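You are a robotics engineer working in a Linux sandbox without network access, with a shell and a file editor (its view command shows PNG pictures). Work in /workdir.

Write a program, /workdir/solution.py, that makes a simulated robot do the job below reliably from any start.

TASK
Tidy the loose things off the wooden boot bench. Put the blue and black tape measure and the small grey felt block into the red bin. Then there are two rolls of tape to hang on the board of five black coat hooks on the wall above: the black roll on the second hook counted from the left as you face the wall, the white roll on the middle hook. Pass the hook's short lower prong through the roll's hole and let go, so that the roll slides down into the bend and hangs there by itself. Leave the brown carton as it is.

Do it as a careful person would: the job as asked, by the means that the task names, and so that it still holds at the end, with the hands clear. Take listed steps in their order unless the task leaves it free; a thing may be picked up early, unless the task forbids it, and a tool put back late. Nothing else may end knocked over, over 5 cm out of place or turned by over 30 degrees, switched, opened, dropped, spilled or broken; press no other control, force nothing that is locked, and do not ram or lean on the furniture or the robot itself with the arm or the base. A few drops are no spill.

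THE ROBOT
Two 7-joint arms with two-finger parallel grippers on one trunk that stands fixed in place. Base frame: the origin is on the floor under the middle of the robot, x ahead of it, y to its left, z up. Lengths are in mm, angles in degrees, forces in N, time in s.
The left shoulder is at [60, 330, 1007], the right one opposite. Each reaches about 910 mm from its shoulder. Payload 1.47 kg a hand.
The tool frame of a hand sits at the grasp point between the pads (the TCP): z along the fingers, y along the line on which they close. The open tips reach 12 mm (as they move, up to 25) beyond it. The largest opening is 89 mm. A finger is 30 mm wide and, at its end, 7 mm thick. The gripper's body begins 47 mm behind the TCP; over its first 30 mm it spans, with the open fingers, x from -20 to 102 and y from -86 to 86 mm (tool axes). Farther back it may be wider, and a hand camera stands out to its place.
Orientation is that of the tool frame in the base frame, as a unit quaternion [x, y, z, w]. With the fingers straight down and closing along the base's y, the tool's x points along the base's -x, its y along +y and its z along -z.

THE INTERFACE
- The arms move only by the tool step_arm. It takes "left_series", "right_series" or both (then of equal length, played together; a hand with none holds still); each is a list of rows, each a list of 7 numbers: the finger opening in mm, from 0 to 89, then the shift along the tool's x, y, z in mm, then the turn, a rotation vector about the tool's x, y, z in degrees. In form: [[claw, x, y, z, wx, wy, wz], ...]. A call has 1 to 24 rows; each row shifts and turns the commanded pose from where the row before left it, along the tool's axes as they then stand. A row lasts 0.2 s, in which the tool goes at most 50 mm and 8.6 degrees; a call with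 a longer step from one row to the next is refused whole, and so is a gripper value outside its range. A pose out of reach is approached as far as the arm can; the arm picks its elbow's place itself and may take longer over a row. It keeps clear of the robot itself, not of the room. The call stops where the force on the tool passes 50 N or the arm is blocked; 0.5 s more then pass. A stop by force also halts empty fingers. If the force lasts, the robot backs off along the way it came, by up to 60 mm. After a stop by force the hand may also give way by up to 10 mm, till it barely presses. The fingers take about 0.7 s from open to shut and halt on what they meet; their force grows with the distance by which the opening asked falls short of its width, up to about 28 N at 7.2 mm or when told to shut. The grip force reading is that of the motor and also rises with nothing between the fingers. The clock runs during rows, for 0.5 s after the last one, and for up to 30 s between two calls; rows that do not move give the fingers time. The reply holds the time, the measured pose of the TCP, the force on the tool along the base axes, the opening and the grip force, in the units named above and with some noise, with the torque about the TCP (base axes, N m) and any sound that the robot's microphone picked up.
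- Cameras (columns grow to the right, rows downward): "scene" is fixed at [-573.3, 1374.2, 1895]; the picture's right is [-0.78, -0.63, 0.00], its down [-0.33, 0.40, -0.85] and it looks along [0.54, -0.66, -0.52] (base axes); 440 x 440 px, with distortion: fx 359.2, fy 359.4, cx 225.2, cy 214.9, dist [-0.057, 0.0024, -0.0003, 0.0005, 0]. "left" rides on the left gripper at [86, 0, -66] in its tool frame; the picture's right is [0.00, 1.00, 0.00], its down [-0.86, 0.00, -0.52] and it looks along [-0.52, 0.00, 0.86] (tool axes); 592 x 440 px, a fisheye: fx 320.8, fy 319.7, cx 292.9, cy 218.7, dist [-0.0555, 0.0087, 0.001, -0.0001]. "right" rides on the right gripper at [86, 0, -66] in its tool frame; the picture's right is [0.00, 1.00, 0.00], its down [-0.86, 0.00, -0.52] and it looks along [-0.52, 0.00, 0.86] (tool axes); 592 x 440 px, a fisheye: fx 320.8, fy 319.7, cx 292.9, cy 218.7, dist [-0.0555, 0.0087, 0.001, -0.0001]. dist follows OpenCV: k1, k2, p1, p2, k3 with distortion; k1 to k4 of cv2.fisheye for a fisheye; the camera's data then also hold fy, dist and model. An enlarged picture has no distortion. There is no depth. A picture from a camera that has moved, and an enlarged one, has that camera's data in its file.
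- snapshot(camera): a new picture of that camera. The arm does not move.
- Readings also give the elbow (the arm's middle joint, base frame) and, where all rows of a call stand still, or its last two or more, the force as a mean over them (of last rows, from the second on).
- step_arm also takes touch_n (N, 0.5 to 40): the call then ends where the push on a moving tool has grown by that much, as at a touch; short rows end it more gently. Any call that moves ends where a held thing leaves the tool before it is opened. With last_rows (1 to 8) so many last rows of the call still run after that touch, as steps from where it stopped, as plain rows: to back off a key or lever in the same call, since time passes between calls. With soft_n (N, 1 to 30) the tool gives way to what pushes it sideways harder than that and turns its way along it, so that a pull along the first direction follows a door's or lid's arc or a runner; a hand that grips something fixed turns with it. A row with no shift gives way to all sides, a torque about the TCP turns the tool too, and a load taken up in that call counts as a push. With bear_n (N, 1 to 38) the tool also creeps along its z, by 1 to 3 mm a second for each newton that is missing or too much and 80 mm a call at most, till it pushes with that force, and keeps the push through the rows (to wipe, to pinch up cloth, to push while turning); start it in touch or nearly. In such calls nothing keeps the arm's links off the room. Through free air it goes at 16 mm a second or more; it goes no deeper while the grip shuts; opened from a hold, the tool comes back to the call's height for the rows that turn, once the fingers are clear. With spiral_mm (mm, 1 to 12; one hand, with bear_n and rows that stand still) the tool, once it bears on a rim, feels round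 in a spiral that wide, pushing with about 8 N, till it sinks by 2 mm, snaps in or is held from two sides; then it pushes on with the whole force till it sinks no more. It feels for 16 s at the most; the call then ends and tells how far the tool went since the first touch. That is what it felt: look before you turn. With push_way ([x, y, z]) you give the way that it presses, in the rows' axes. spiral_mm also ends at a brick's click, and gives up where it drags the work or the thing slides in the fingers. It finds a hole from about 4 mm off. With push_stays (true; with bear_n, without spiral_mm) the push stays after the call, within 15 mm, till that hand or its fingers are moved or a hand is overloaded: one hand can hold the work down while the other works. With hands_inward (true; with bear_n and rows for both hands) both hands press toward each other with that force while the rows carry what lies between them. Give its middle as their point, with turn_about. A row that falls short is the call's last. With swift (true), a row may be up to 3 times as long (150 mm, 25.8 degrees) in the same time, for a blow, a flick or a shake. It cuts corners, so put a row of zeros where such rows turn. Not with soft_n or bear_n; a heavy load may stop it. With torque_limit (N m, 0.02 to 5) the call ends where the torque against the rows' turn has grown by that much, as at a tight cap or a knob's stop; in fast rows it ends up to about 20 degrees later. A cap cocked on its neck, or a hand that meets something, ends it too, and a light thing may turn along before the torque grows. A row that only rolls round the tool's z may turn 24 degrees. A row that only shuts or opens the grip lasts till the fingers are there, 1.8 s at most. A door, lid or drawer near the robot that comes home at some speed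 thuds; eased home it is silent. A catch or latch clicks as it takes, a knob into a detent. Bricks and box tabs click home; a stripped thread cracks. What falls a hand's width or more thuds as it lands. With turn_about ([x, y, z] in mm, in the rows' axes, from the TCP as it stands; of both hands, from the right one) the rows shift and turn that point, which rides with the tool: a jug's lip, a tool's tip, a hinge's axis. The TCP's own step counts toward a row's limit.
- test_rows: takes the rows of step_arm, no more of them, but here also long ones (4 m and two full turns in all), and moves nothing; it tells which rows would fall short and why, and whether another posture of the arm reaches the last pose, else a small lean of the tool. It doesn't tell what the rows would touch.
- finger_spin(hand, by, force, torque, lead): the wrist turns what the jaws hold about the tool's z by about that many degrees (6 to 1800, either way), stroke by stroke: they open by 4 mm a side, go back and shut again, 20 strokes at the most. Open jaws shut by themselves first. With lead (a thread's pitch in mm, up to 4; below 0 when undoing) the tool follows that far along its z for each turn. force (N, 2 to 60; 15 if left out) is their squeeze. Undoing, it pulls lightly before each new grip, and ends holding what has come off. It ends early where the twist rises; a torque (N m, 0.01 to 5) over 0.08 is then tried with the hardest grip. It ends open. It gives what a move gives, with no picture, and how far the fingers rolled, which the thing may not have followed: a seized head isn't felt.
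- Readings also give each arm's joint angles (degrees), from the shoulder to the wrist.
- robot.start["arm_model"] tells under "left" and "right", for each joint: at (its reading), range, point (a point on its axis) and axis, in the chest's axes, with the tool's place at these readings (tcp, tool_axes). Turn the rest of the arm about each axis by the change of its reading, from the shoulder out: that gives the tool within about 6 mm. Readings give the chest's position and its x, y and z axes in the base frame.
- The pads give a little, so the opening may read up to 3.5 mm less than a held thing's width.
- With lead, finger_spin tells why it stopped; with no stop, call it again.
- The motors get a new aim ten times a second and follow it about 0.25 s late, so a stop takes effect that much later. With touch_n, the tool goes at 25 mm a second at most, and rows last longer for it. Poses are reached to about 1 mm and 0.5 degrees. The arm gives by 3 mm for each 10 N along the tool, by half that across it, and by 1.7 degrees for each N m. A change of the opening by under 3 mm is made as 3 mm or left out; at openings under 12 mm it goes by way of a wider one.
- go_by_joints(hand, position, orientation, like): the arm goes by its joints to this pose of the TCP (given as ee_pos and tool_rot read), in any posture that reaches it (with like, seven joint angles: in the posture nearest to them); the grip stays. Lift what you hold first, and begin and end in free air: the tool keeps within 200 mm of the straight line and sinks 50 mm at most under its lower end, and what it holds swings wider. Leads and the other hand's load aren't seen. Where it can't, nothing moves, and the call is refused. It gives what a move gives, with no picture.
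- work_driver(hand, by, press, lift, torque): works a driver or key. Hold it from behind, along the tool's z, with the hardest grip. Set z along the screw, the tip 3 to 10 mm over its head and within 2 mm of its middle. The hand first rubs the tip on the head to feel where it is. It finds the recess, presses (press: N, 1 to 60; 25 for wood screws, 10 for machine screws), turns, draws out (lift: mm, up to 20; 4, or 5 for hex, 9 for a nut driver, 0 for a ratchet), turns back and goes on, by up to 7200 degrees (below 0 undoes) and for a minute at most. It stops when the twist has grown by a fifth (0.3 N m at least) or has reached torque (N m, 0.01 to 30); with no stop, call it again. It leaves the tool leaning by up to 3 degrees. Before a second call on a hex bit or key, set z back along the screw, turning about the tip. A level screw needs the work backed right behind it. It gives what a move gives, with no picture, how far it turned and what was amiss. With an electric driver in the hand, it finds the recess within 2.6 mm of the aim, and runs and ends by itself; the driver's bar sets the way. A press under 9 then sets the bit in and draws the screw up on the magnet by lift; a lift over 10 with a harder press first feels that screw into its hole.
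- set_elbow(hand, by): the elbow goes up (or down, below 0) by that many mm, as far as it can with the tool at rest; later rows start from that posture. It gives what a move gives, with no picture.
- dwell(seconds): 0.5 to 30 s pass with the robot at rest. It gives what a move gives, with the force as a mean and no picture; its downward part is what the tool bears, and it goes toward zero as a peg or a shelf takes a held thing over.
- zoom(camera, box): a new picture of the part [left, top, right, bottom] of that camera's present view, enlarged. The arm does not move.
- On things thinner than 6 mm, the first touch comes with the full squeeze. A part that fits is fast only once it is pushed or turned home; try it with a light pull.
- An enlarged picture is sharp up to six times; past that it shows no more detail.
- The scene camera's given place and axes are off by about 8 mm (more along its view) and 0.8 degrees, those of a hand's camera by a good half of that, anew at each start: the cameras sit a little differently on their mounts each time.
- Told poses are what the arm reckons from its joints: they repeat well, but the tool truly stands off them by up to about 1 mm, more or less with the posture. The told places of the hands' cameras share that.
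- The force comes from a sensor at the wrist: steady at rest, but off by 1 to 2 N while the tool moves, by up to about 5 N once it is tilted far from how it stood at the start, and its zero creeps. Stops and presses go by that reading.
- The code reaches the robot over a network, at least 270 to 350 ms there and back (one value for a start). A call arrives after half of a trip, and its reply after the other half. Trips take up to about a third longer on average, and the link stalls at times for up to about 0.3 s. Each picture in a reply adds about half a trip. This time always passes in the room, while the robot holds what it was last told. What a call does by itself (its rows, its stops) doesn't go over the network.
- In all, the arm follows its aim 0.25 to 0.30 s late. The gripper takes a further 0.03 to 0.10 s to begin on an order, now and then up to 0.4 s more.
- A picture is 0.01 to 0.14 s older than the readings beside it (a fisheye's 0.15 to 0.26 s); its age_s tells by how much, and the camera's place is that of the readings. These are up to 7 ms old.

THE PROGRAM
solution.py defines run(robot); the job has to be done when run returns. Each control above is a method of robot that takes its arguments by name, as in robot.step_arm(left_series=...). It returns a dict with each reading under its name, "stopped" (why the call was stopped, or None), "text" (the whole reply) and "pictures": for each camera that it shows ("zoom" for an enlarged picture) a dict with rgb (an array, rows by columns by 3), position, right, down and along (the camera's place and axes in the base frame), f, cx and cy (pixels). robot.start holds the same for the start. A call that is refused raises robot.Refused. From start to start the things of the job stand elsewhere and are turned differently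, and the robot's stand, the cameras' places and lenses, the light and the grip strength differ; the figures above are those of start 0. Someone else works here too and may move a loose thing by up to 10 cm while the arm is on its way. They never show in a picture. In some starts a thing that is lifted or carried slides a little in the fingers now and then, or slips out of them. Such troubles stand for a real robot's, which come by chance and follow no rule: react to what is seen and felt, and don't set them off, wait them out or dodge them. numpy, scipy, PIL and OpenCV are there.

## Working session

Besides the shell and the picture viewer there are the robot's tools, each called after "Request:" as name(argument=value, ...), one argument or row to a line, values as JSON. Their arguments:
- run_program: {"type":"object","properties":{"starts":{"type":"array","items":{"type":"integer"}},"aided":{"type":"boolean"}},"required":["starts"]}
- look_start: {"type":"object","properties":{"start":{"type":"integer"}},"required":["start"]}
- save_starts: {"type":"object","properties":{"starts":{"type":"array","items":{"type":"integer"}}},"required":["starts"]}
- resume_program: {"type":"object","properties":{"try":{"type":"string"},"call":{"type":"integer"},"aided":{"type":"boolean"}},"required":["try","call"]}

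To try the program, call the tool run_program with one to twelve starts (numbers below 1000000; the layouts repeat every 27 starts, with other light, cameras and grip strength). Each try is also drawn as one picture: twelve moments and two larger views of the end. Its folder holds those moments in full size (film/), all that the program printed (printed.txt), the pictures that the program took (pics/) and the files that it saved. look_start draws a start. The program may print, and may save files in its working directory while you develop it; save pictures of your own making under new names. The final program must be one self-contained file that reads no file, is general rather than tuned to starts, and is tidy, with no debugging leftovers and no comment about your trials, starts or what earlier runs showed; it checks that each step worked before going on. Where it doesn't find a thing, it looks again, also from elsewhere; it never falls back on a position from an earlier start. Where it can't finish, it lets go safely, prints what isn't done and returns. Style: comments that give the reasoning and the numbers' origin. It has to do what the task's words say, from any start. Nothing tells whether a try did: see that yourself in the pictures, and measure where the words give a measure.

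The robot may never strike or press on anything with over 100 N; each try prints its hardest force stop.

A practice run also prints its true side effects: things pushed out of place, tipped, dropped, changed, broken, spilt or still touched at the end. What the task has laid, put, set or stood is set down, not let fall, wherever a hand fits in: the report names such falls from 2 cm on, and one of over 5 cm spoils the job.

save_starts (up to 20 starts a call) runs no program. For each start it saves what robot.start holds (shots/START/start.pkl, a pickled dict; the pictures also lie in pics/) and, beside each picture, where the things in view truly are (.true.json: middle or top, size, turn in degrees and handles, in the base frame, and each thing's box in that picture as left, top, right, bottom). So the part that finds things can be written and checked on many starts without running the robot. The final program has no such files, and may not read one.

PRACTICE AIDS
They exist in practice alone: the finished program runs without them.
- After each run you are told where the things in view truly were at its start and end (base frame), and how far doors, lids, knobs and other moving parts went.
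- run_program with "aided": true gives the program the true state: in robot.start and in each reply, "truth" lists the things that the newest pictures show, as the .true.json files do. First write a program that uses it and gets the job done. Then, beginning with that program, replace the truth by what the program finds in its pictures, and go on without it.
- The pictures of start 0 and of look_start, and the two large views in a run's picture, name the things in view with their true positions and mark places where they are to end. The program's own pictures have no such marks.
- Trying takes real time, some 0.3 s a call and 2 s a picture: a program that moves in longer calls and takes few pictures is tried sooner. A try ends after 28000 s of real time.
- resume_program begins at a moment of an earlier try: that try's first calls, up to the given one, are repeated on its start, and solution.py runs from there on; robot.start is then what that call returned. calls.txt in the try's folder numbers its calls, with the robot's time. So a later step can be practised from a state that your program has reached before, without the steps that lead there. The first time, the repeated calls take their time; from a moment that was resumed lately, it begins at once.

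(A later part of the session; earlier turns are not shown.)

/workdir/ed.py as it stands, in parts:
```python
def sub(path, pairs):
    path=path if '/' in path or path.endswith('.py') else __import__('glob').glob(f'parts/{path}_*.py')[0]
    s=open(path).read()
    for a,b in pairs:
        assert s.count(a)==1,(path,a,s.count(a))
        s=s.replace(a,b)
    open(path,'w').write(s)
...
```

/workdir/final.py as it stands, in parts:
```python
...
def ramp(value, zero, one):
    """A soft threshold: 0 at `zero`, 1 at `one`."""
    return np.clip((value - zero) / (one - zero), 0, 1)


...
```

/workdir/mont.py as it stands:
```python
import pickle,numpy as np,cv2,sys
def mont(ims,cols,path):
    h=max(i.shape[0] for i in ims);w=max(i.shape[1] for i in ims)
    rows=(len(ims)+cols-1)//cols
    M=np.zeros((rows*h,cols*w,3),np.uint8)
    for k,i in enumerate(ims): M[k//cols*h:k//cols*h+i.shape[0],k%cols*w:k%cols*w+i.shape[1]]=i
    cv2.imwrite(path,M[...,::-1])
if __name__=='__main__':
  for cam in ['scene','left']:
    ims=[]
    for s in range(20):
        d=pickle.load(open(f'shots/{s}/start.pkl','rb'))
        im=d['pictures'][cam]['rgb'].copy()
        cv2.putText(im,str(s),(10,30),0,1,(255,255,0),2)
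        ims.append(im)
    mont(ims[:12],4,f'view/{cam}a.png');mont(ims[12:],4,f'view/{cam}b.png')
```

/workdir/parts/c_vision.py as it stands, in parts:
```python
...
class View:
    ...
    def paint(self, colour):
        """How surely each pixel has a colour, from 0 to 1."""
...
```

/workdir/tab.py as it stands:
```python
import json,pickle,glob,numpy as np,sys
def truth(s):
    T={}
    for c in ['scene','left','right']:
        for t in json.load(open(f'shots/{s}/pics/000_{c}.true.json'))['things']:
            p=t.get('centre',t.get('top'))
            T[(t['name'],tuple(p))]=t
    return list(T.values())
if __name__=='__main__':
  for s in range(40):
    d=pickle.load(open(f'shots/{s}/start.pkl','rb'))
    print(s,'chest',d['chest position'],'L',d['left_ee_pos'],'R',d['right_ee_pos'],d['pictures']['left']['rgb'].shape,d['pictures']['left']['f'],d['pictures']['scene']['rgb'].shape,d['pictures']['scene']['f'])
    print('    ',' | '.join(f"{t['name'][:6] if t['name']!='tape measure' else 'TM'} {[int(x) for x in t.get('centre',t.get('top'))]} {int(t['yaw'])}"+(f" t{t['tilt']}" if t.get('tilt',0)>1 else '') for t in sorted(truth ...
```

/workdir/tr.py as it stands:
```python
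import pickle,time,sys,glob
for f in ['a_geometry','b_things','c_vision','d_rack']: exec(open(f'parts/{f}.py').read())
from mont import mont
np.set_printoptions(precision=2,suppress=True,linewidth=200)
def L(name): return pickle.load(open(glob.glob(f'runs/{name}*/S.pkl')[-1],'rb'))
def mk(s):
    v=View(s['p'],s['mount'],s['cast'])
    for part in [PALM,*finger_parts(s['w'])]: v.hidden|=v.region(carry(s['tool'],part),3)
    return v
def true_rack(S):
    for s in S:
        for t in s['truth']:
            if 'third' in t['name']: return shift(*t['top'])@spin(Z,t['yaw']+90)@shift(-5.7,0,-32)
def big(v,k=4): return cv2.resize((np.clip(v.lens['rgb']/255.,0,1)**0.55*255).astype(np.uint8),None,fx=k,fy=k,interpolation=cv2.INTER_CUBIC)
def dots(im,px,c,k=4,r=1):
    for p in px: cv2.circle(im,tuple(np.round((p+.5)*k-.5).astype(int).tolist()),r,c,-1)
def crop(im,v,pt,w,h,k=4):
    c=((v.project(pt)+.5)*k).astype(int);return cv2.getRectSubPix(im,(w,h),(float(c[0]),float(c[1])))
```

```bash
cd /workdir && cat parts/c_vision.py parts/d_rack.py
```

```text
# ---------------------------------------------------------------------------------------------- pictures

def sample(image, pixels, outside=0.0):
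    return map_coordinates(image, [pixels[..., 1], pixels[..., 0]], order=1, cval=outside)


class View:
    """A picture of a hand camera, with what is needed to measure in it."""

    def __init__(self, picture, mount, cast):
        self.lens = picture
        self.pose = frame(np.c_[picture["right"], picture["down"], picture["along"]], picture["position"]) @ mount
        self.eye, self.from_base = origin(self.pose), inverse(self.pose)
        rgb = cv2.GaussianBlur(picture["rgb"].astype(np.float32), (0, 0), 0.7)
        self.red, self.green, self.blue = np.moveaxis(rgb / cast.astype(np.float32), -1, 0)
        rows, columns = np.indices(self.red.shape)
        self.hidden = np.hypot(columns - picture["cx"], rows - picture["cy"]) > picture["f"]  # the dark corners
        # Ratios of colours don't depend on the light. The offset of 10 keeps the grain of black things out.
        self.warmth = np.log((self.red + 10) / (self.blue + 10))    # 0 for grey, about 0.65 for the bench
        self.redness = np.log((self.red + 10) / (self.green + 10))  # about 0.25 for the bench, over 1 for the bin
        self.wood = (ramp(self.warmth, 0.3, 0.5) * ramp(self.redness, 0.6, 0.45)
                     * ramp(self.warmth - 2 * self.redness, -0.1, 0.05) * ramp(self.green, 35, 50))
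        # The exposure changes from picture to picture, so brightness is told as a share of the bench's.
        lit = self.green[self.wood > 0.9]
        self.level = self.green / (np.median(lit) if len(lit) > 500 else np.median(self.green) / 1.3)

    def project(self, points):
        """Pixels of points in the base frame, by the fisheye model of OpenCV."""
        lens, local = self.lens, carry(self.from_base, points)
        radius = norm(local[..., :2]) + 1e-9
        angle = np.minimum(np.arctan2(radius, local[..., 2]), 1.5)
        scale = angle * np.polyval([*lens["dist"][3::-1], 1], angle ** 2) / radius
        return local[..., :2] * scale[..., None] * (lens["f"], lens["fy"]) + (lens["cx"], lens["cy"])

    def region(self, points, grow=0, convex=True):
        """The mask of the pixels that some points enclose, grown by so many pixels."""
        corners = np.round(self.project(points) * 16).astype(np.int32)
        mask = cv2.fillPoly(np.zeros(self.red.shape, np.uint8), [cv2.convexHull(corners) if convex else corners], 1,
                            shift=4)
        return cv2.dilate(mask, np.ones((2 * grow + 1,) * 2, np.uint8)) > 0

    def pixels_per_mm(self, point):
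        return self.lens["f"] / norm(point - self.eye)

    def paint(self, colour):
        """How surely each pixel has a colour, from 0 to 1."""
        level, plain = self.level, ramp(self.warmth, 0.45, 0.2)
        if colour == "red":
            return ramp(self.redness, 0.55, 0.95)
        if colour == "blue":
            return ramp(self.warmth, -0.25, -0.5)
        if colour == "brown":
            return ramp(self.warmth, 0.58, 0.48) * ramp(self.redness, 0.08, 0.16) * ramp(level, 0.7, 0.85)
        if colour == "white":
            return ramp(self.warmth, 0.55, 0.3) * ramp(level, 0.55, 0.8)  # also in the hand's shadow
        if colour == "grey":
            grey = plain * ramp(level, 0.35, 0.55) * ramp(self.warmth, -0.6, -0.4)
            return cv2.morphologyEx(grey, cv2.MORPH_CLOSE, np.ones((9, 9), np.uint8))  # bridges the block's groove
        # The darker a black surface is, the more it takes on the tint of the bench or the bin.
        tinted = ramp(level, 0.35, 0.2) * ramp(self.redness + 3 * np.minimum(level, 0.2), 1.2, 1.0)
        black = np.maximum(plain * ramp(level, 0.7, 0.5), tinted)
        return black if colour == "black" else np.maximum(black, self.paint("blue"))


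# An outline is an array of triples of points: one on an edge, one a little further along the edge, and one on
# that side of the edge where the image that is searched is brighter.

def stroke(start, end, inward, count):
    start, end = np.array(start, float), np.array(end, float)
    points = start + (np.arange(count)[:, None] + 0.5) / count * (end - start)
    return np.stack([points, points + 0.1 * unit(end - start), points + inward], 1)


def hoop(radius, z, inward):
    """The outline of a circle. The bright side lies at a radius that is larger by `inward`."""
    points = circle(radius, z, 72)
    return np.stack([points, carry(spin(Z, 0.1), points), circle(radius + inward, z, 72)], 1)


def silhouette(hull, eye):
    """The outline of a convex solid as seen from a point, in order round it."""
    middle = hull.mean(0)
    sight = unit(middle - eye)
    across = unit(np.cross(sight, (0.36, 0.48, 0.8)))  # any direction across the line of sight will do
    flat = (hull - eye) @ np.c_[across, np.cross(sight, across)] / ((hull - eye) @ sight)[:, None]
    order = cv2.convexHull(flat.astype(np.float32), returnPoints=False).ravel()
    order = np.r_[order, order[0]]
    length = np.r_[0, np.cumsum(norm(np.diff(flat[order], axis=0)))]
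    places = np.linspace(0, length[-1], 72, endpoint=False)
    points, further = (np.stack([np.interp(at, length, axis) for axis in hull[order].T], 1)
                       for at in (places, places + 1e-4 * length[-1]))
    return np.stack([points, further, points + 0.05 * (middle - points)], 1)


def find_edges(view, image, outline, reach):
    """For each point of an outline in the base frame, the steepest fall of the image within `reach` pixels.

    Returns where it is, the outward normal, and the size of the fall: 0 where the place is hidden.
    """
    pixels, further, inside = np.moveaxis(view.project(outline), 1, 0)
    normal = unit((further - pixels)[:, ::-1] * (1, -1))
    normal *= np.sign(dot(pixels - inside, normal))[:, None]
    offsets = np.arange(-reach - 2, reach + 2.1, 0.5)
    probes = pixels[:, None] + offsets[:, None] * normal[:, None]
    fall = -gaussian_filter1d(sample(image, probes), 1.6, order=1, axis=1, mode="nearest")
    blocked = sample(view.hidden.view(np.uint8), probes, outside=1)
    fall[cv2.dilate(blocked, np.ones((1, 9), np.uint8)) > 0] = 0
    best = 4 + (fall * (1 - 0.3 * np.abs(offsets) / reach))[:, 4:-4].argmax(1)  # of two edges, take the nearer
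    before, peak, after = (fall[np.arange(len(best)), best + k] for k in (-1, 0, 1))
    offset = offsets[best] + 0.5 * np.clip(0.5 * (after - before) / np.maximum(2 * peak - before - after, 1e-6), -1, 1)
    return pixels + offset[:, None] * normal, normal, np.maximum(peak, 0) * 6  # a clean step of 1 gives about 1


def align(view, image, outline_from, start, spread, reaches, noise=0.7):
    """Move a model from the pose `start` till its outline lies on the edges of an image.

    outline_from(eye) gives the outline in the model's frame. `spread` tells how far off each of the three shifts
    and three turns may be, and `noise` how far off an edge may be, in pixels. The edges are sought anew for each
    of `reaches`. Returns the pose and the share of the outline that lies on an edge in the end.
    """
    spread, state = np.asarray(spread, float), np.zeros(6)
    nudges = np.vstack([np.zeros(6), 1e-3 * np.eye(6)])
    for reach in reaches:
        pose = start @ twist(state * spread)
        outline = outline_from(carry(inverse(pose), view.eye))
        edges, normal, strength = find_edges(view, image, carry(pose, outline), reach)
        for _ in range(3):
            misses = dot(view.project(carry(start @ twist((state + nudges) * spread), outline[:, 0])) - edges, normal)
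            miss, slope = misses[0], (misses[1:] - misses[0]) / 1e-3
            weight = ramp(strength, 0.1, 0.5) / (1 + (miss / (0.3 * reach)) ** 2) / noise ** 2  # forgives outliers
            state -= np.linalg.solve((slope * weight) @ slope.T + np.eye(6), (slope * weight) @ miss + state)
    return start @ twist(state * spread), np.mean((strength > 0.25) & (np.abs(miss) < 1.2))


def calibrate(picture, tool, opening, cast):
    """The small error of a hand camera's mount, as a pose in its own axes, from where it sees the open fingers."""
    view, pad = View(picture, np.eye(4), cast), opening / 2
    # The edges of a wide open finger against the background: the pad's end and far side, the tip's end and back.
    edges = np.vstack([stroke((11, pad, 10.58), (-11, pad, 10.58), (0, -1, 1), 10),
                       stroke((-14.23, pad, 6.6), (-14.23, pad, -24.4), (-1, -1, 0), 14),
                       stroke((15.77, pad + 3, 9.69), (15.77, pad + 5.5, 9.69), (1, 0, 1), 5),
                       stroke((15.77, pad + 6.9, 7.7), (15.77, pad + 6.9, -0.3), (0, 1, 0), 7)])
    outline = carry(view.from_base @ tool, np.vstack([edges, edges * (1, -1, 1)]))
    image = view.green / 80
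    # The mount can be off by more than a fingertip is thick, so a coarse search over shifts comes first.
    steps = np.arange(-12, 12.1, 1.5)
    starts = view.pose @ shift(*grid(steps, steps, 1.5 * steps))
    pixels, _, inside = np.moveaxis(view.project(carry(view.pose, outline)), 1, 0)
    moved, toward = view.project(carry(starts, outline[:, 0])), 4 * unit(inside - pixels)
    start = starts[(sample(image, moved + toward) - sample(image, moved - toward)).sum(1).argmax()]
    seen, support = align(view, image, lambda eye: outline, start, (4, 4, 6, 0.3, 0.3, 0.3), (7, 4, 3), noise=0.45)
    return inverse(seen) @ view.pose if support > 0.6 else np.eye(4)


# ---------------------------------------------------------------------------------------------- the bench

def find_wall(views):
    """The wall's frame: it runs along the far side of the strip that holds the most wood."""
    points = np.c_[(*grid(np.arange(-400, 1300, 10.0), np.arange(-1300, 1300, 10.0), [BENCH_TOP]),)]
    wood = points[np.max([sample(view.wood * ~view.hidden, view.project(points)) for view in views], 0) > 0.5]
    if len(wood) < 1000:  # a fifth of the bench
        return None
    strip = np.r_[-np.ones(4), np.ones(round(BENCH_DEPTH / 10)), -np.ones(4)]
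    fits = []
    for yaw in np.arange(-90, 90.1, 1.0):
        votes = np.correlate(np.histogram(wood @ turn(Z, yaw)[:, 0], np.arange(-200, 1600, 10))[0], strip)
        fits.append((votes.max(), yaw, -200 + 10 * (votes.argmax() + 4) + BENCH_DEPTH + BENCH_GAP))
    _, yaw, distance = max(fits)
    rough = spin(Z, yaw) @ shift(distance, 0, BENCH_TOP)
    return max((refit_wall(view, rough, 2.0) for view in views), key=lambda fit: fit[1])[0]


def refit_wall(view, wall, yaw_spread):
    """The wall's frame, fitted to the two long edges of the bench near the camera, and the fit's support."""
    near = carry(inverse(wall), view.eye)
    span, far = 1.2 * near[2], -BENCH_GAP
    outline = np.vstack([stroke((far, -span, 0), (far, span, 0), -X, 80),
                         stroke((far - BENCH_DEPTH, -span, 0), (far - BENCH_DEPTH, span, 0), X, 20)])
    start = wall @ shift(y=near[1])
    reach = 15 * view.pixels_per_mm(origin(start))
    fit, support = align(view, view.wood, lambda eye: outline, start, (10, 0, 0, 0, 0, yaw_spread),
                         (max(reach, 5), 5, 3), noise=2.0)
    return (fit @ shift(y=-near[1]) if support > 0.2 else wall), support


def thing_outline(shape, eye):
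    outline = silhouette(shape.hull, eye)
    if shape is BIN:  # one of its ends is 24 mm lower
        outline[(outline[:, 0, 1] < -99) & (outline[:, 0, 2] > 59) & (np.abs(outline[:, 0, 0]) < 72)] -= 24 * Z
    return np.vstack([outline, hoop(ROLL_CORE, ROLL_WIDTH, 1)]) if shape is ROLL else outline


def match(view, paint, shape, pose):
    """How well a shape in a pose explains the paint, up to 1, and the share of the shape that is in view."""
    rim = carry(pose, thing_outline(shape, carry(inverse(pose), view.eye))[:72, 0])
    inside = view.region(rim, convex=False)
    around = view.region(rim, int(8 * view.pixels_per_mm(origin(pose))) + 1, convex=False) & ~inside
    area = cv2.contourArea(view.project(rim).astype(np.float32))
    in_view = min((inside & ~view.hidden).sum() / max(area, 1), 1)
    if shape is ROLL:  # the sides of a roll take on the colour of the bench, so only its top is judged
        hole = view.region(carry(pose, circle(ROLL_CORE, ROLL_WIDTH)))
        inside, around = view.region(carry(pose, circle(ROLL_OUT, ROLL_WIDTH))) & ~hole, around | hole
    inside, around = inside & ~view.hidden, around & ~view.hidden
    if inside.sum() < 20 or around.sum() < 20:
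        return 0.0, 0.0
    return paint[inside].mean() - paint[around].mean(), in_view


def bench_region(view, room):
    """Note how far along the wall a view shows the bench, and return the mask of its top."""
    xs = np.linspace(-BENCH_GAP - BENCH_DEPTH + 4, -BENCH_GAP - 3, 36)
    pixels = view.project(carry(room.wall, np.c_[(*grid(xs, STRIPS, [0]),)])).reshape(len(xs), len(STRIPS), 2)
    lit_wood = view.wood * (view.warmth > 0.53) * (view.level > 0.72)  # this leaves out the carton
    shown, wood, bare = (sample(image * ~view.hidden, pixels).mean(0) for image in (1.0, lit_wood, 1.0 * (view.warmth < 0.3)))
    room.strips[(bare > 0.8) & (room.strips == 0)] = -1
    room.strips[wood > 0.05 + 0.25 * shown] = 1
    if room.strips.max() < 1:
        raise Setback("the bench's top was not found")
    low, high = room.bench_ends()
    corners = [(xs[0], low, 0), (xs[0], high, 0), (xs[-1], high, 0), (xs[-1], low, 0), (xs[0], low, 0)]
    return view.region(carry(room.wall, np.vstack([np.linspace(a, b, 60) for a, b in itertools.pairwise(corners)])),
                       convex=False)


def likely_places(view, votes, wall, shape):
    """Up to four places on the bench where the votes for a colour gather in a patch of a shape's size."""
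    cell, (length, width, height) = 4.0, shape.size
    xs, ys = np.arange(-BENCH_DEPTH - 20, -10, cell), np.arange(-1300, 1300, cell)
    level = height if shape is ROLL else (height + shape.hull[:, 2].mean()) / 2
    plan = sample(votes, view.project(carry(wall, np.c_[(*grid(xs, ys, [level]),)]))).reshape(len(xs), len(ys))
    radius = cell * norm(np.moveaxis(np.indices((67, 67)) - 33, 0, -1))
    if shape is ROLL:
        pattern = 1.0 * ((radius > ROLL_CORE) & (radius < ROLL_OUT)) - 0.3 * (radius < ROLL_IN - 4)
    else:
        pattern = 1.0 * (radius < (length + width) / 4)
    response = cv2.filter2D(plan, -1, pattern / pattern.clip(0).sum(), borderType=cv2.BORDER_CONSTANT)
    for _ in range(4):
        i, j = np.unravel_index(response.argmax(), response.shape)
        if response[i, j] < 0.1:
            return
        yield wall @ shift(xs[i], ys[j])
        response[np.hypot((xs - xs[i])[:, None], ys - ys[j]) < 0.4 * (length + width)] = 0


def locate(view, wall, on_bench, thing, tray):
    """The shape and pose of a thing that rests on the bench or in the bin, and the share of it in view; or None."""
    paint = view.paint(thing.colour).astype(np.float32)
    # The wall and the floor are white, grey or black too, so these colours count only in front of the bench.
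    votes = np.where(on_bench | (thing.colour in ("red", "brown")), 1.3 * paint - 0.3, 0.3 * (paint - 1)) * ~view.hidden
    guesses = [] if thing.pose is None else [(thing.shape, thing.pose, 0.03)]
    if guesses and thing is tray:  # from afar, its two ends can't be told apart
        guesses.append((BIN, thing.pose @ spin(Z, 180), 0.02))
    for shape in thing.shapes:
        yaws = [0] if shape is ROLL else range(0, 360 if shape is BIN else 180, 30)
        doubt = 0.0 if shape is thing.shapes[0] else -0.1  # a thing is taken as fallen only if that fits clearly
        guesses += [(shape, place @ spin(Z, yaw), doubt)
                    for place in likely_places(view, votes, wall, shape) for yaw in yaws]
    best, found = 0.5, None
    for shape, pose, bonus in guesses:
        in_tray = thing is not tray and tray.pose is not None and tray.covers(origin(pose))
        if in_tray and unit(view.eye - origin(pose))[2] < 0.8:  # over 37 degrees off plumb, the bin's walls hide it
            continue
        pose = shift(z=BENCH_TOP + BIN_FLOOR * in_tray - origin(pose)[2]) @ pose
        reach = np.clip(0.25 * shape.size[0] * view.pixels_per_mm(origin(pose)), 4, 40)
        pose, _ = align(view, paint, lambda eye: thing_outline(shape, eye), pose,
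                        (20, 20, 0, 0, 0, 0 if shape is ROLL else 20), (reach, 0.6 * reach + 1, 0.3 * reach + 2, 3))
        score, in_view = match(view, paint, shape, pose)
        score += bonus + 0.1 * (in_view - 1)
        if score <= best or in_view < (0.25 if bonus > 0 else 0.5):
            continue
        if thing.colour != "blue and black" or view.paint("blue")[view.region(carry(pose, shape.hull))].sum() > 1:
            best, found = score, (shape, pose, in_view)
    return found


# ---------------------------------------------------------------------------------------------- the hooks

def slab_outline(slab, eye, spacing):
    """The outline of a flat box on the wall: its front edges, or its back edges where a side face shows."""
    (low, high), edges = slab, []
    for axis, (side, inward) in itertools.product((1, 2), ((low, 1), (high, -1))):
        start, end = slab.copy()
        start[axis] = end[axis] = side[axis]
        start[0] = end[0] = high[0] if (side[axis] - eye[axis]) * inward > 0 else low[0]
        edges.append(stroke(start, end, inward * np.eye(3)[axis], int(norm(end - start) / spacing)))
    return np.vstack(edges)


def hook_outline(eye):
    """The outline of one hook: that of its plate and its rods, as far as they don't cover one another."""
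    rods = np.vstack([stroke((a[0], 0, a[1]), (b[0], 0, b[1]), 0, int(norm(np.subtract(a, b)) / 2.5))
                      for prong in PRONGS for a, b in itertools.pairwise(prong)])
    middle, further = rods[:, 0], rods[:, 1]
    aside = ROD * unit(np.cross(further - middle, middle - eye))
    outline = np.vstack([slab_outline(PLATE, eye, 3),
                         *(np.stack([middle + side, further + side, middle], 1) for side in (aside, -aside))])
    rays = unit(outline[:, 0] + 2.5 * unit(outline[:, 0] - outline[:, 2]) - eye)  # these pass just outside
    past_rods = norm(np.cross(rays[:, None], middle - eye)).min(1) > ROD + 1
    hits = eye + rays * (PLATE[0, 0] - eye[0]) / rays[:, :1]
    return outline[past_rods & ((hits < PLATE[0] - 1) | (hits > PLATE[1] + 1))[:, 1:].any(1)]


def refit_rack(view, rack, doubt):
    """The rack's frame, fitted to the hooks from a guess that is off by `doubt` mm at most.

    Also returns, for each hook, the share of its outline that is found in the picture.
    """
    def outlines(eye):
        return [hook_outline(eye - place) + place for place in HOOK_PITCH * np.arange(2, -3, -1)[:, None] * Y]

    darkness = -np.log(view.red + 20)  # in red light the brown board stands out best from both wall and hooks
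    reach = max(doubt * view.pixels_per_mm(origin(rack)), 4)
    rack, _ = align(view, darkness, lambda eye: np.vstack(outlines(eye)), rack, (doubt, doubt, doubt, 0, 0, 0.7),
                    (reach, 0.7 * reach + 1, 0.4 * reach + 1, 3, 2))
    shares = []
    for outline in outlines(carry(inverse(rack), view.eye)):
        edges, _, strength = find_edges(view, darkness, carry(rack, outline), 3)
        shares.append(np.mean((strength > 0.2) & (norm(edges - view.project(carry(rack, outline[:, 0]))) < 1.3)))
    return rack, np.array(shares)


def find_rack(view, wall):
    """The frame of the rack, or None, and how many of its hooks the view shows."""
    cell, (low, high) = 2.0, BOARD
    ys, zs = carry(inverse(wall), view.eye)[1] + np.arange(-900, 900, cell), np.arange(500, 1600, cell)
    pixels = view.project(carry(wall, np.c_[(*grid([low[0] - high[0]], ys, zs),)])).reshape(len(ys), len(zs), 2)
    shade = view.red / np.median(view.red[~view.hidden])  # the board has under 0.6 of the wall's red, a hook 0.2
    y, z = (np.abs(offset) * cell for offset in np.indices((401, 81)) - np.array([200, 40])[:, None, None])
    middle = (low[2] + high[2]) / 2
    on_board = (y < high[1]) & (z < high[2] - middle)
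    on_hook = (np.abs((y + 70) % HOOK_PITCH - 70) < PLATE[1, 1]) & (y < high[1]) & (z < 25)
    response = sum(cv2.filter2D(sample(image * ~view.hidden, pixels), -1, pattern, borderType=cv2.BORDER_CONSTANT)
                   for image, pattern in ((2 * ramp(shade, 0.75, 0.55) - 1, (on_board - 0.6 * ~on_board) / on_board.sum()),
                                          (ramp(shade, 0.3, 0.15), on_hook / on_hook.sum() - on_board / on_board.sum())))
    i, j = np.unravel_index(response.argmax(), response.shape)
    if response[i, j] < 0.8:
        return None, 0
    rack, shares = refit_rack(view, wall @ shift(-high[0], ys[i], zs[j] - middle), 10)
    return rack, (shares > 0.35).sum()


def refit_roll(view, guesses):
    """The pose of a roll that faces the camera, starting from the best of some guesses, and the fit's support.

    The card core is the only warm-coloured part of a roll, so the same test serves for black and for white.
    """
    core = view.red - view.blue  # unlike a ratio, a difference has its edge in the same place on either
    core /= max(np.median(core[view.warmth > 0.4]) if (view.warmth > 0.4).any() else 0, 10)
    pose = guesses[len(guesses) // 2]
    eye = carry(inverse(pose), view.eye)
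    rim = circle(ROLL_IN, ROLL_WIDTH, 36)
    far_side = dot(rim[:, :2], rim[:, :2] - eye[:2]) > 300  # where the inside of the core faces the camera
    lining = np.vstack([rim[far_side] - depth * Z for depth in (3, 12, 24, 36)])
    face = np.vstack([circle(radius, ROLL_WIDTH, 36) for radius in (42, 47)] + [circle(ROLL_IN, -8, 36)[far_side]])
    votes = (ramp(core, 0.2, 0.7) - 0.5) * ~view.hidden
    scores = [sample(votes, view.project(carry(guesses, points))).mean(-1) for points in (lining, face)]
    pose = guesses[(scores[0] - scores[1]).argmax()]

    def outline(eye):
        back = hoop(ROLL_IN - 0.3, 0, 1)  # the hole is a polygon inside its nominal circle
        crossing = back[:, 0] + (eye - back[:, 0]) * ROLL_WIDTH / eye[2]  # where the line of sight leaves the hole
        return np.vstack([hoop(ROLL_CORE, ROLL_WIDTH, -1), back[norm(crossing[:, :2]) < ROLL_IN - 3]])

    reach = 3 * view.pixels_per_mm(origin(pose))
    return align(view, core, outline, pose, (4, 4, 4, 4, 6, 0), (reach + 3, 0.6 * reach + 2, 4, 3))


# Depths on the way onto a hook. Its tip is met at -20; from 5 on the roll can't slide off it; at 12 it meets the root.
SIGHTING, READY, NEAR, SECURE, HOME = -90.0, -55.0, -31.0, 5.0, 11.5
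SIGHTING_LIFT = -70.0  # this much lower, the camera sees the whole hook over the roll's rim
RELEASE = 50.0         # the opening in which the roll can swing down without touching a finger


def threading_pose(hook, depth, lift=0.0, aside=0.0):
    """The roll's pose on its way onto a hook.

    Its wall (18 mm) has to pass between the tip of the lower prong and the upper prong, with about 2.5 mm of play.
    The gap runs 32 degrees downhill. `depth` counts along that, from where the middle of the wall is in the gap.
    """
    return hook @ shift(6.5, 0, 10.4) @ spin(Y, -58) @ shift(lift - 47, aside, -depth - ROLL_WIDTH / 2)


def hanging_pose(hook):
    """Where a roll comes to rest: on the tip and the root of the lower prong, tilted by 13 degrees."""
    return hook @ shift(5.7, 0, -38) @ spin(Y, -77) @ shift(z=-ROLL_WIDTH / 2)
```

```bash
cd /workdir && cat dev.py ed.py tc.py tv.py t5.py; ls runs shots | head -80
```

```text
# ======================= DEV WRAPPER (not part of the final program) =======================
import pickle as _pk, time as _tm
np.set_printoptions(precision=1, suppress=True, linewidth=200)
DEV = dict(Q=[], t=0, truth=[], S=[], calls=0, tests=0, cpu=_tm.process_time())
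class _Spy:
    def __init__(s, r): s._r = r; s.start = r.start; s.Refused = r.Refused; DEV['truth'] = r.start.get('truth', [])
    def __getattr__(s, n):
        f = getattr(s._r, n)
        def g(**k):
            DEV['calls'] += 1
            try: d = f(**k)
            except s.Refused as e:
                print('   refused', n, str(e)[:200]); raise
            if 'time' in d: DEV['t'] = d['time']
            if 'left_elbow' in d: DEV['Q'].append((DEV['calls'], n, {a: d[a] for a in d if a.startswith(('left_', 'right_'))}))
            if n == 'test_rows':
                DEV['tests'] += 1
                open('tests.txt', 'a').write(f"c{DEV['calls']} {len(list(k.values())[0])} {d['text'][:400]}\n")
            if n == 'snapshot' and 'truth' in d: DEV['truth'] = d['truth']
            if d.get('stopped') and 'as much as was asked' not in d['stopped']: print('   STOPPED', n, d['stopped'])
            for l in d.get('text', '').split('\n'):
                if 'sound' in l.lower() or 'heard' in l.lower(): print('   SOUND', l[:150])
            return d
        return g
import builtins as _b
def print(*a):
    _b.print(*a, file=open('log.txt', 'a'))
    if str(a[0]).startswith(('Setback', 'Done', 'Not done')): _b.print(f"[{DEV['t']:.0f}]", *a)
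def _log(*a): print(f"[{DEV['t']:.0f}s c{DEV['calls']}]", *a)
def _true(name, near):
    T = [t for t in DEV['truth'] if t['name'] == name or name in t['name']]
    return min(T, key=lambda t: norm(np.array(t.get('centre', t.get('top'))) - near)) if T else None
_N = {'red bin': 'parts bin', 'black roll': 'tape roll', 'white roll': 'tape roll', 'tape measure': 'tape measure', 'felt block': 'felt block'}
def _wrap(cls, name, after=None, before=None):
    f = getattr(cls, name)
    def g(s, *a, **k):
        if before: before(s, *a, **k)
        r = f(s, *a, **k)
        if after: after(s, r, *a, **k)
        return r
    setattr(cls, name, g)
def _view(s, v, picture=None):
    DEV['S'].append(dict(p=v.lens, side=s.side, tool=s.pose, w=s.width, mount=s.mount, cast=s.cast, truth=DEV['truth'], t=DEV['t'],
                         load=s.load and (s.load[0].name, s.load[1]), wall=DEV['job'].room.wall, rack=DEV['job'].room.rack,
                         known={t.name: t.pose for t in DEV['job'].room.things}))
def _view2(s, v, picture=None):
    _view(s, v)
    if s.load and s.load[0].shape is not ROLL:
        t = _true(_N[s.load[0].name], origin(s.pose))
        if t: _log('in hand: slid', carry(inverse(s.pose), np.array(t['centre'])) - carry(s.load[1], s.load[0].shape.size[2] / 2 * Z), 'tilt', t['tilt'])
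_wrap(Arm, 'view', _view2)
def _upd(s, seen, view, held=None):
    o = ''
    for t in seen:
        if t.name == 'carton': continue
        if norm(origin(t.pose) - view.eye) > 450: continue
        tt = _true(_N[t.name], origin(t.pose))
        if tt is None: o += f" {t.name}@{origin(t.pose).round()}"; continue
        dy = 0 if t.shape is ROLL else (np.degrees(np.arctan2(t.pose[1, 0], t.pose[0, 0])) - tt['yaw'] + 90) % 180 - 90
        o += f" {t.name}{'' if t.shape is t.shapes[0] else '(fallen)'}:{origin(t.pose)[:2] - tt['centre'][:2]}/{dy:.0f}"
    w = s.room.wall
    _log(f"look#{len(DEV['S']) - 1} wall {origin(w) @ w[:3, 0]:.1f} {np.degrees(np.arctan2(w[1, 0], w[0, 0])):.1f}", o)
_wrap(Job, 'update', _upd)
def _plan(s, r, thing, *a):
    if r is None: _log('plan', thing.name, None); return
    g = r[1]
    if DEV.get('last') is not None and np.allclose(DEV['last'], g.pose, atol=5): return
    DEV['last'] = g.pose
    l = inverse(s.room.wall) @ g.pose
    _log('plan', thing.name, r[0].side, 'at', origin(g.pose), 'lean', round(np.degrees(np.arccos(np.clip(-l[2, 2], -1, 1)))), 'yaw', round(np.degrees(np.arctan2(l[0, 1], -l[1, 1]))), 'open', g.opening, 'cost', round(g.cost), 'held', origin(g.held), 'tests', DEV['tests'], 'cpu', round(_tm.process_time() - DEV['cpu']))
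_wrap(Job, 'plan', _plan)
_wrap(Job, 'take', lambda s, r, *a: _log('taken, width', r.width, r.angles.round()))
_wrap(Job, 'search', None, lambda s, t: _log('SEARCH', t.name))
_wrap(Job, 'park', lambda s, r, arm: DEV.get('pk' + arm.side) != tuple(arm.angles.round(-1)) and (DEV.update({'pk' + arm.side: tuple(arm.angles.round(-1))}) or _log('parked', arm.side, not arm.is_out(), (arm.angles - arm.home_angles).round())))
_wrap(Job, '__init__', None, lambda s, r: DEV.update(job=s))
def _feel(s, r, goal, force, mm=5.0):
    if 1: _log('feel', r, 'off', origin(s.pose) - origin(goal), 'F', s.force)
_wrap(Arm, 'feel', _feel)
def _true_rack(wall):
    t = _true('third coat', np.zeros(3)); 
    if t is None: return None
    A = spin(Z, t['yaw'] + 90); return shift(*t['top']) @ A @ shift(-5.7, 0, -32)
def _mg(s, r, arm):
    roll, held = arm.load; tt = _true('tape roll', origin(arm.pose))
    ax = threading_pose(s.room.wall, 0)[:3, :3]
    _log(f"grip#{len(DEV['S']) - 1} held", carry(held, 20 * Z), 'axis', round(np.degrees(np.arctan2(held[0, 2], -held[2, 2])), 1), 'sup', DEV['sup'],
         *(('roll err', (carry(arm.pose @ held, 20 * Z) - tt['centre']) @ ax, 'tilt', round(np.degrees(np.arccos(np.clip((arm.pose @ held)[2, 2], -1, 1))), 1), tt['tilt']) if tt else ()))
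_wrap(Job, 'measure_grip', _mg)
_rr, _rk = refit_roll, refit_rack
def refit_roll(view, g):
    p, sup = _rr(view, g); DEV['sup'] = round(sup, 2); DEV['roll'] = p; return p, sup
def refit_rack(view, rack, doubt):
    r, sh = _rk(view, rack, doubt); tr = _true_rack(None)
    _log('rack', (sh * 100).round(), 'moved', origin(r) - origin(rack), *(('err', (origin(r) - origin(tr)) @ threading_pose(r, 0)[:3, :3]) if tr is not None else ()))
    return r, sh
def _hangs(s, r, view, roll, n):
    _log('hangs', roll.name, r, 'sup', DEV['sup'], step_between(hanging_pose(hook_pose(s.room.rack, n)), DEV['roll']))
_wrap(Job, 'hangs', _hangs)
def _t0(s, arm, hook): DEV['th'] = []; DEV['hook'] = hook
def _rest(s, f):
    if DEV.get('th') is not None and s.load: DEV['th'].append((carry(inverse(threading_pose(DEV['hook'], 0)) @ s.pose @ s.load[1], np.array([47., 0, 0])) - (47, 0, 0), f @ threading_pose(DEV['hook'], 0)[:3, :3]))
_wrap(Arm, 'rest', _rest)
def _t1(s, r, arm, hook):
    T = DEV['th']; DEV['th'] = None
    _log('thread', r, arm.angles.round(), len(T), ' '.join(f"{-p[2]:.0f}/{p[0]:.1f}:{(f - T[0][1]).round(1).tolist()}".replace(' ', '') for k, (p, f) in enumerate(T) if norm(f - T[0][1]) > 0.7 or k == len(T) - 1))
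_wrap(Job, 'thread', _t1, _t0)
_run = run
def run(robot):
    try: _run(_Spy(robot))
    finally:
        _log('end; tests', DEV['tests'], 'cpu', round(_tm.process_time() - DEV['cpu']))
        _pk.dump(DEV['S'], open('S.pkl', 'wb')); _pk.dump(DEV['Q'], open('Q.pkl', 'wb'))
def sub(path, pairs):
    path=path if '/' in path or path.endswith('.py') else __import__('glob').glob(f'parts/{path}_*.py')[0]
    s=open(path).read()
    for a,b in pairs:
        assert s.count(a)==1,(path,a,s.count(a))
        s=s.replace(a,b)
    open(path,'w').write(s)
def between(path,a,b,new):
    path=path if '/' in path or path.endswith('.py') else __import__('glob').glob(f'parts/{path}_*.py')[0]
    s=open(path).read();i=s.index(a);j=s.index(b,i) if b else len(s)
    open(path,'w').write(s[:i]+new+s[j:])
# close-up accuracy on saved views
exec(open('tr.py').read())
N={'red bin':'parts bin','black roll':'tape roll','white roll':'tape roll','tape measure':'tape measure','felt block':'felt block'}
E={}
for r in sys.argv[1:]:
  for f in sorted(glob.glob(f'runs/{r}*/S.pkl')):
    S=pickle.load(open(f,'rb'));last=[]
    for k,s in enumerate(S):
        if s['wall'] is None or origin(s['tool'])[2]>900 or s['load'] or any(np.allclose(s['tool'],l,atol=4) for l in last): continue
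        last.append(s['tool'])
        T=[Thing("red bin","red",[BIN]),Thing("carton","brown",[CARTON]),Thing("black roll","black",[ROLL]),Thing("white roll","white",[ROLL]),Thing("tape measure","blue and black",tape_measure_shapes()),Thing("felt block","grey",block_shapes())]
        room=Room(T,s['wall']);room.strips[:]=0
        v=mk(s)
        try: ob=bench_region(v,room)
        except Setback: continue
        o=''
        for t in T:
            t.pose=s['known'][t.name];t.shape=t.shapes[0]
        for t in T:
            if t.pose is not None and origin(t.pose)[2]>600: continue
            fo=locate(v,s['wall'],ob,t,T[0])
            if fo and (fo[0] is ROLL or fo[0] is CARTON): v.hidden|=v.region(carry(fo[1],fo[0].points()))
            if t.name=='carton': continue
            if not fo:
                if t.pose is not None and norm(origin(t.pose)[:2]-origin(s['tool'])[:2])<70: o+=f' MISSED {t.name}'
                continue
            sh,p,iv=fo
            if norm(origin(p)-v.eye)>330: continue
            c=[x for x in s['truth'] if x['name']==N[t.name]]
            if not c: o+=f' GHOST {t.name}';continue
            tt=min(c,key=lambda x:norm(np.array(x['centre'])-origin(p)));e=origin(p)[:2]-tt['centre'][:2]
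            dy=0 if sh is ROLL else (np.degrees(np.arctan2(p[1,0],p[0,0]))-tt['yaw']+90)%180-90
            if tt['tilt']>10: dy=0
            E.setdefault(t.name,[]).append((norm(e),abs(dy)))
            if norm(e)>4 or abs(dy)>5 or (sh is not t.shapes[0])!=(tt['tilt']>10): o+=f" {t.name}{'' if sh is t.shapes[0] else '(fallen)'} {e} {dy:.0f} iv{iv:.2f}"
        if o: print(f.split('/')[1],k,o)
for n,e in E.items(): print(n,len(e),np.median(e,0),np.max(e,0))
import pickle,time,sys
for f in ['a_geometry','b_things','c_vision']: exec(open(f'parts/{f}.py').read())
from tab import truth
np.set_printoptions(precision=2,suppress=True,linewidth=200)
def toolpose(d,n): return frame(Rotation.from_quat(d[n+'_tool_rot']).as_matrix(),d[n+'_ee_pos'])
def mkview(p,tool,w,mount,cast):
    v=View(p,mount,cast)
    for part in [PALM,*finger_parts(w)]: v.hidden|=v.region(carry(tool,part),3)
    return v
def castof(p):
    c=np.median((p['rgb'][60:380,100:500].reshape(-1,3)+1.0)/(p['rgb'][60:380,100:500,1].reshape(-1,1)+1.0),0);return c
def things():
    return [Thing('bin','red',[BIN]),Thing('black','black',[ROLL]),Thing('white','white',[ROLL]),Thing('tm','blue and black',tape_measure_shapes()),Thing('block','grey',block_shapes()),Thing('carton','brown',[CARTON])]
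def truths(s):
    T=truth(s);h=[t for t in T if 'second' in t['name']][0];yaw=h['yaw']+90
    wall=spin(Z,yaw)@shift(np.array(h['top'])@turn(Z,yaw)[:,0]+55,0,460)
    rolls=sorted([t for t in T if t['name']=='tape roll'],key=lambda t:-carry(inverse(wall),t['centre'])[1])
    g=lambda n:[t for t in T if t['name']==n][0]
    return wall,dict(bin=g('parts bin'),black=rolls[0],white=rolls[1],tm=g('tape measure'),block=g('felt block'))
if __name__=='__main__':
  E={};W=[]
  for s in range(int(sys.argv[1]),int(sys.argv[2])):
    d=pickle.load(open(f'shots/{s}/start.pkl','rb'));t0=time.time();V=[]
    for n in('left','right'):
        p=d['pictures'][n];tool=toolpose(d,n);w=d[n+'_gripper_width'];cast=castof(p)
        V.append(mkview(p,tool,w,calibrate(p,tool,w,cast),cast))
    wall=find_wall(V);tw,T=truths(s);e=step_between(tw,wall);W.append(e[[0,5]]);line=f'{s} wall {e[0]:.1f} {e[5]:.2f} |'
    for v in V:
        th=things();wl=refit_wall(v,wall,0.3)[0];ob=bench_region(v,Room([],wl))
        for t in th:
            r=locate(v,wl,ob,t,th[0])
            if r is None: line+=f' {t.name}:-';continue
            if t.name=='carton': line+=f" carton:{(carry(inverse(tw),origin(r[1]))-carry(inverse(tw),T['black']['centre']))[:2].round()}";continue
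            t.shape,t.pose=r[:2];dp=origin(t.pose)[:2]-T[t.name]['centre'][:2]
            dy=(np.degrees(np.arctan2(t.pose[1,0],t.pose[0,0]))-T[t.name]['yaw']+90)%180-90 if t.shape is not ROLL else 0
            E.setdefault(t.name,[]).append([*dp,dy])
            line+=f" {t.name}:{norm(dp):.0f}"+(f"/{dy:.0f}" if dy else '')+('F' if t.shape is not t.shapes[0] else '')
            if t.shape is ROLL: v.hidden|=v.region(carry(t.pose,ROLL.hull))
        line+=' |'
    print(line,round(time.time()-t0,1))
  print('wall',np.mean(W,0),np.std(W,0))
  for k,e in E.items(): e=np.array(e);print(k,len(e),np.median(e,0),1.48*np.median(np.abs(e-np.median(e,0)),0))
import pickle,sys
exec(open('parts/a_geometry.py').read()); exec(open('parts/e0_chain.py').read())
from mont import mont
np.set_printoptions(precision=1,suppress=True,linewidth=200)
M=pickle.load(open('runs/017_start12/meas.pkl','rb')); d=pickle.load(open('shots/12/start.pkl','rb'))
C={s:Chain(d,s) for s in('left','right')}
def proj(p,pts):
    l=(np.array(pts,float)-p['position'])@np.c_[p['right'],p['down'],p['along']]
    if not p.get('model','').startswith('fish'): l=l@turn(Y,1.0)@turn(X,-0.85)
    if p.get('model','').startswith('fish'):
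        r=norm(l[...,:2]);a=np.arctan2(r,l[...,2]);sc=a*np.polyval([*p['dist'][3::-1],1],a*a)/r
        return l[...,:2]*sc[...,None]*p['f']+(p['cx'],p['cy']),p['f']/norm(l)
    return l[...,:2]/l[...,2:]*p['f']+(p['cx'],p['cy']),p['f']/l[...,2]
def balls(c,sg=0):
    a,p=c.axes*np.sign(c.axes[0,2]),c.points;S,E,W,F=p[1],p[3],p[4],p[6]
    return [(0,S,52),(1,S+80*a[1],50),(1,S+70*a[1]+100*a[2],50),(1,S+130*a[2],52),(2,S+210*a[2],48),(2,E+15*a[3],50),
      (3,E-75*a[3],48),(3,W-260*a[4]-62*a[3],46),(3,W-250*a[4],46),(3,W-180*a[4],45),(4,W-125*a[4],44),(4,W-65*a[4]-55*a[5],30),(4,W-40*a[5],42),(5,W+20*a[5],45),(5,F-100*a[6],48),(5,F-35*a[6],42)]
if __name__=='__main__':
  ims=[];k=2
  for i in (1,4,7,2):
    cam,Q,p=M[i]; im=cv2.resize(p['rgb'],None,fx=k,fy=k,interpolation=cv2.INTER_CUBIC)
    for s in C:
        if s==cam: continue
        c=C[s];L=c.links(Q[s])
        for j,pt,r in balls(c,eval(sys.argv[1])):
            px,sc=proj(p,carry(L[j],pt)); cv2.circle(im,tuple(((px+.5)*k).astype(int).tolist()),int(r*sc*k),[(255,0,0),(0,160,0),(0,0,255),(255,0,255),(0,190,190),(230,130,0)][j],1)
        px,_=proj(p,circle(63,740)+(*c.shoulder[:2],0))
        for x in px: cv2.circle(im,tuple(((x+.5)*k).astype(int).tolist()),1,(255,255,0),-1)
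    ims.append(im)
  mont(ims,2,'view/a.png')
runs:
002_start1
004_start1
005_start1
006_start1
007_start1
008_start1
009_start1
010_start1
011_start1
012_start1
013_start0
013_start1
014_start0
014_start2
014_start3
015_start0
015_start11
015_start15
015_start16
015_start22
015_start26
016_start0
016_start11
016_start12
016_start16
016_start22
016_start3
017_start12
018_start1

shots:
0
1
10
11
12
13
14
15
16
17
18
19
2
20
21
22
23
24
25
26
27
28
29
3
30
31
32
33
34
35
36
37
38
39
4
5
6
7
8
9
```

```bash
cd /workdir && cat tr.py && python - <<'E'
from ed import *
sub('c',[("""        black = np.maximum(plain * ramp(level, 0.7, 0.5), tinted)
        return black if colour == "black" else np.maximum(black, self.paint("blue"))
""","""        if colour == "black":
            return np.maximum(plain * ramp(level, 0.7, 0.5), tinted)
        return np.max([plain * ramp(level, 0.55, 0.42), tinted, self.paint("blue")], 0)  # darker than any shadow
"""),
('''"""The shape and pose of a thing that rests on the bench or in the bin, and the share of it in view; or None."""''',
 '''"""The shape and pose of a thing that rests on the bench or in the bin, and how sure that is; or None."""'''),
("best, found = score, (shape, pose, in_view)","best, found = score, (shape, pose, in_view * min(score, 1))")])
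E
sed -i 's/^            if not fo:$/            if not fo and t.pose is not None and t.shape is ROLL: v.hidden|=v.region(carry(t.pose,ROLL.points()))\n            if not fo:/' tc.py
python tc.py 014 016 2>&1 | tail -40; python tv.py 0 27 | tail -36
```

```text
import pickle,time,sys,glob
for f in ['a_geometry','b_things','c_vision','d_rack']: exec(open(f'parts/{f}.py').read())
from mont import mont
np.set_printoptions(precision=2,suppress=True,linewidth=200)
def L(name): return pickle.load(open(glob.glob(f'runs/{name}*/S.pkl')[-1],'rb'))
def mk(s):
    v=View(s['p'],s['mount'],s['cast'])
    for part in [PALM,*finger_parts(s['w'])]: v.hidden|=v.region(carry(s['tool'],part),3)
    return v
def true_rack(S):
    for s in S:
        for t in s['truth']:
            if 'third' in t['name']: return shift(*t['top'])@spin(Z,t['yaw']+90)@shift(-5.7,0,-32)
def big(v,k=4): return cv2.resize((np.clip(v.lens['rgb']/255.,0,1)**0.55*255).astype(np.uint8),None,fx=k,fy=k,interpolation=cv2.INTER_CUBIC)
def dots(im,px,c,k=4,r=1):
    for p in px: cv2.circle(im,tuple(np.round((p+.5)*k-.5).astype(int).tolist()),r,c,-1)
def crop(im,v,pt,w,h,k=4):
    c=((v.project(pt)+.5)*k).astype(int);return cv2.getRectSubPix(im,(w,h),(float(c[0]),float(c[1])))
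014_start0 7  tape measure [ 4.33 14.84] 22 iv0.60
014_start3 7  MISSED felt block
014_start3 19  MISSED felt block
014_start3 26  MISSED felt block
014_start3 40  MISSED felt block
014_start3 61  MISSED felt block
014_start3 68  MISSED felt block
014_start3 113  red bin [-3.71 -1.67] 0 iv0.66 MISSED felt block
016_start0 12  felt block [  4.25 -16.16] 0 iv0.74
016_start0 15  felt block [ 18.37 -10.45] 0 iv0.64
016_start11 11  white roll [ 0.86 -3.95] 0 iv0.96
016_start12 15  white roll [ 3.3  -2.69] 0 iv0.96
016_start16 2  tape measure [ 1.12 -8.43] -19 iv0.60
016_start16 41  felt block [-6.36 -0.76] 0 iv0.35
016_start22 17  tape measure [ 1.3  -2.28] 7 iv0.84
016_start3 5  tape measure [1.03 4.71] -1 iv0.75
tape measure 33 [1.92 0.51] [15.46 21.98]
felt block 33 [1.37 0.43] [21.14  2.9 ]
red bin 27 [1.72 0.57] [4.07 1.96]
black roll 12 [1.71 0.  ] [2.36 0.  ]
white roll 32 [1.94 0.  ] [4.26 0.  ]
0 wall 0.4 -0.06 | bin:4/0 black:3 white:5 tm:3/-2 block:3/0 carton:- | bin:4/-1 black:- white:9 tm:4/12 block:5/9 carton:- | 1.3
1 wall -1.0 0.03 | bin:4/0 black:5 white:6 tm:7/-12 block:4/-1 carton:[-87. 395.] | bin:2/-1 black:3 white:3 tm:2/-1 block:3/-2 carton:[-79. 399.] | 1.3
2 wall 1.1 0.08 | bin:4/-1 black:3 white:2 tm:1/-8 block:1/1 carton:[-86. 397.] | bin:2/-0 black:0 white:5 tm:0/4 block:3/-1 carton:- | 1.2
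3 wall 5.7 -0.03 | bin:5/-1 black:3 white:6 tm:4/9 block:6/2 carton:[-81. 397.] | bin:3/-1 black:4 white:3 tm:2/-1 block:6/15 carton:- | 1.3
4 wall -0.3 -0.18 | bin:1/-1 black:2 white:2 tm:2/-3 block:1/-1 carton:[-85. 396.] | bin:5/0 black:9 white:7 tm:5/-1 block:7/3 carton:- | 1.1
5 wall 1.1 -0.04 | bin:7/1 black:4 white:5 tm:8/1 block:8/-0 carton:- | bin:3/-0 black:4 white:1 tm:2/1 block:2/-1 carton:[-109.  367.] | 1.3
6 wall 6.5 -0.06 | bin:4/0 black:3 white:6 tm:3/3 block:4/0 carton:[-81. 398.] | bin:6/-1 black:9 white:5 tm:6/-0 block:3/-2 carton:- | 1.3
7 wall 3.1 -0.06 | bin:5/1 black:3 white:4 tm:7/8 block:4/-1 carton:[-85. 395.] | bin:4/0 black:10 white:3 tm:7/10 block:2/-0 carton:- | 1.3
8 wall 4.5 -0.07 | bin:3/0 black:2 white:4 tm:4/-1 block:3/-1 carton:[-83. 396.] | bin:3/0 black:6 white:3 tm:2/-6 block:4/-2 carton:- | 1.3
9 wall 9.5 -0.15 | bin:6/1 black:5 white:7 tm:6/4 block:7/3 carton:- | bin:7/-0 black:8 white:7 tm:7/-0 block:8/1 carton:- | 1.3
10 wall -2.2 0.01 | bin:3/1 black:6 white:2 tm:4/1 block:4/-1 carton:[-88. 396.] | bin:5/-1 black:5 white:6 tm:5/6 block:4/-2 carton:- | 1.2
11 wall 1.7 0.11 | bin:5/1 black:1 white:4 tm:4/11 block:3/-8 carton:[ 61. 384.] | bin:4/-0 black:2 white:7 tm:4/5 block:4/-1 carton:[-76. 400.] | 1.3
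12 wall 3.0 0.12 | bin:2/0 black:1 white:3 tm:3/-1 block:2/-2 carton:- | bin:6/-0 black:- white:9 tm:9/-0 block:18/78 carton:- | 1.5
13 wall -1.4 0.29 | bin:1/2 black:6 white:1 tm:7/-14 block:3/0 carton:[-91. 397.] | bin:1/1 black:3 white:3 tm:1/4 block:2/-1 carton:- | 1.2
14 wall -6.6 -0.30 | bin:16/2 black:15 white:12 tm:14/13 block:13/-3 carton:[-86. 385.] | bin:7/-0 black:5 white:8 tm:4/3 block:4/6 carton:- | 1.1
15 wall 3.2 0.15 | bin:3/-0 black:2 white:2 tm:2/2 block:2/-1 carton:- | bin:3/-0 black:- white:7 tm:2/-2 block:3/-5 carton:- | 1.2
16 wall -1.1 0.06 | bin:3/1 black:3 white:3 tm:3/-0 block:2/0 carton:- | bin:4/-0 black:9 white:2 tm:1/15 block:6/-15 carton:- | 1.1
17 wall -0.9 -0.03 | bin:8/2 black:7 white:5 tm:12/-20 block:21/-88 carton:- | bin:2/0 black:6 white:0 tm:2/4 block:3/2 carton:[-81. 395.] | 1.2
18 wall 2.8 -0.06 | bin:2/1 black:3 white:2 tm:5/2 block:1/-0 carton:- | bin:5/-0 black:2 white:6 tm:3/-3 block:5/4 carton:- | 1.2
19 wall 0.6 0.03 | bin:9/-1 black:6 white:7 tm:5/-1 block:7/0 carton:[-86. 392.] | bin:1/-0 black:2 white:5 tm:0/4 block:3/-1 carton:- | 1.2
20 wall 2.3 0.05 | bin:4/-2 black:3 white:3 tm:6/-11 block:3/-1 carton:[-83. 397.] | bin:5/1 black:7 white:1 tm:4/6 block:1/4 carton:[-110.  364.] | 1.2
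21 wall 9.9 -0.09 | bin:4/0 black:0 white:3 tm:3/-9 block:3/-0 carton:- | bin:7/-0 black:8 white:8 tm:7/1 block:10/0 carton:- | 1.3
22 wall 2.5 -0.10 | bin:- black:5 white:3 tm:12/22 block:861/83 carton:[-88. 405.] | bin:4/-1 black:8 white:3 tm:4/2 block:4/-1 carton:[-105.  361.] | 1.5
23 wall 4.2 -0.10 | bin:2/-0 black:2 white:3 tm:4/3 block:2/1 carton:[-80. 399.] | bin:5/-0 black:7 white:3 tm:4/-7 block:0/8 carton:- | 1.3
24 wall 9.6 0.14 | bin:7/1 black:6 white:9 tm:6/-1 block:6/-0 carton:[-80. 397.] | bin:5/0 black:7 white:5 tm:6/2 block:16/-88 carton:- | 1.4
25 wall -4.9 -0.03 | bin:5/1 black:9 white:4 tm:10/-12 block:6/1 carton:[-91. 398.] | bin:6/0 black:4 white:5 tm:3/8 block:4/1 carton:- | 1.2
26 wall -1.6 0.15 | bin:1/-2 black:2 white:3 tm:3/6 block:1/0 carton:- | bin:1/-0 black:4 white:3 tm:1/1 block:3/2 carton:[-84. 398.] | 1.4
wall [ 1.92 -0.01] [3.97 0.12]
bin 53 [ 1.47 -1.27 -0.06] [4.25 2.33 0.8 ]
black 51 [-1.24 -1.48  0.  ] [3.89 2.76 0.  ]
white 54 [1.06 0.65 0.  ] [4.15 3.24 0.  ]
tm 54 [ 0.87 -0.69  0.67] [3.76 3.04 4.85]
block 54 [ 0.01  0.57 -0.26] [4.16 2.5  1.57]
```

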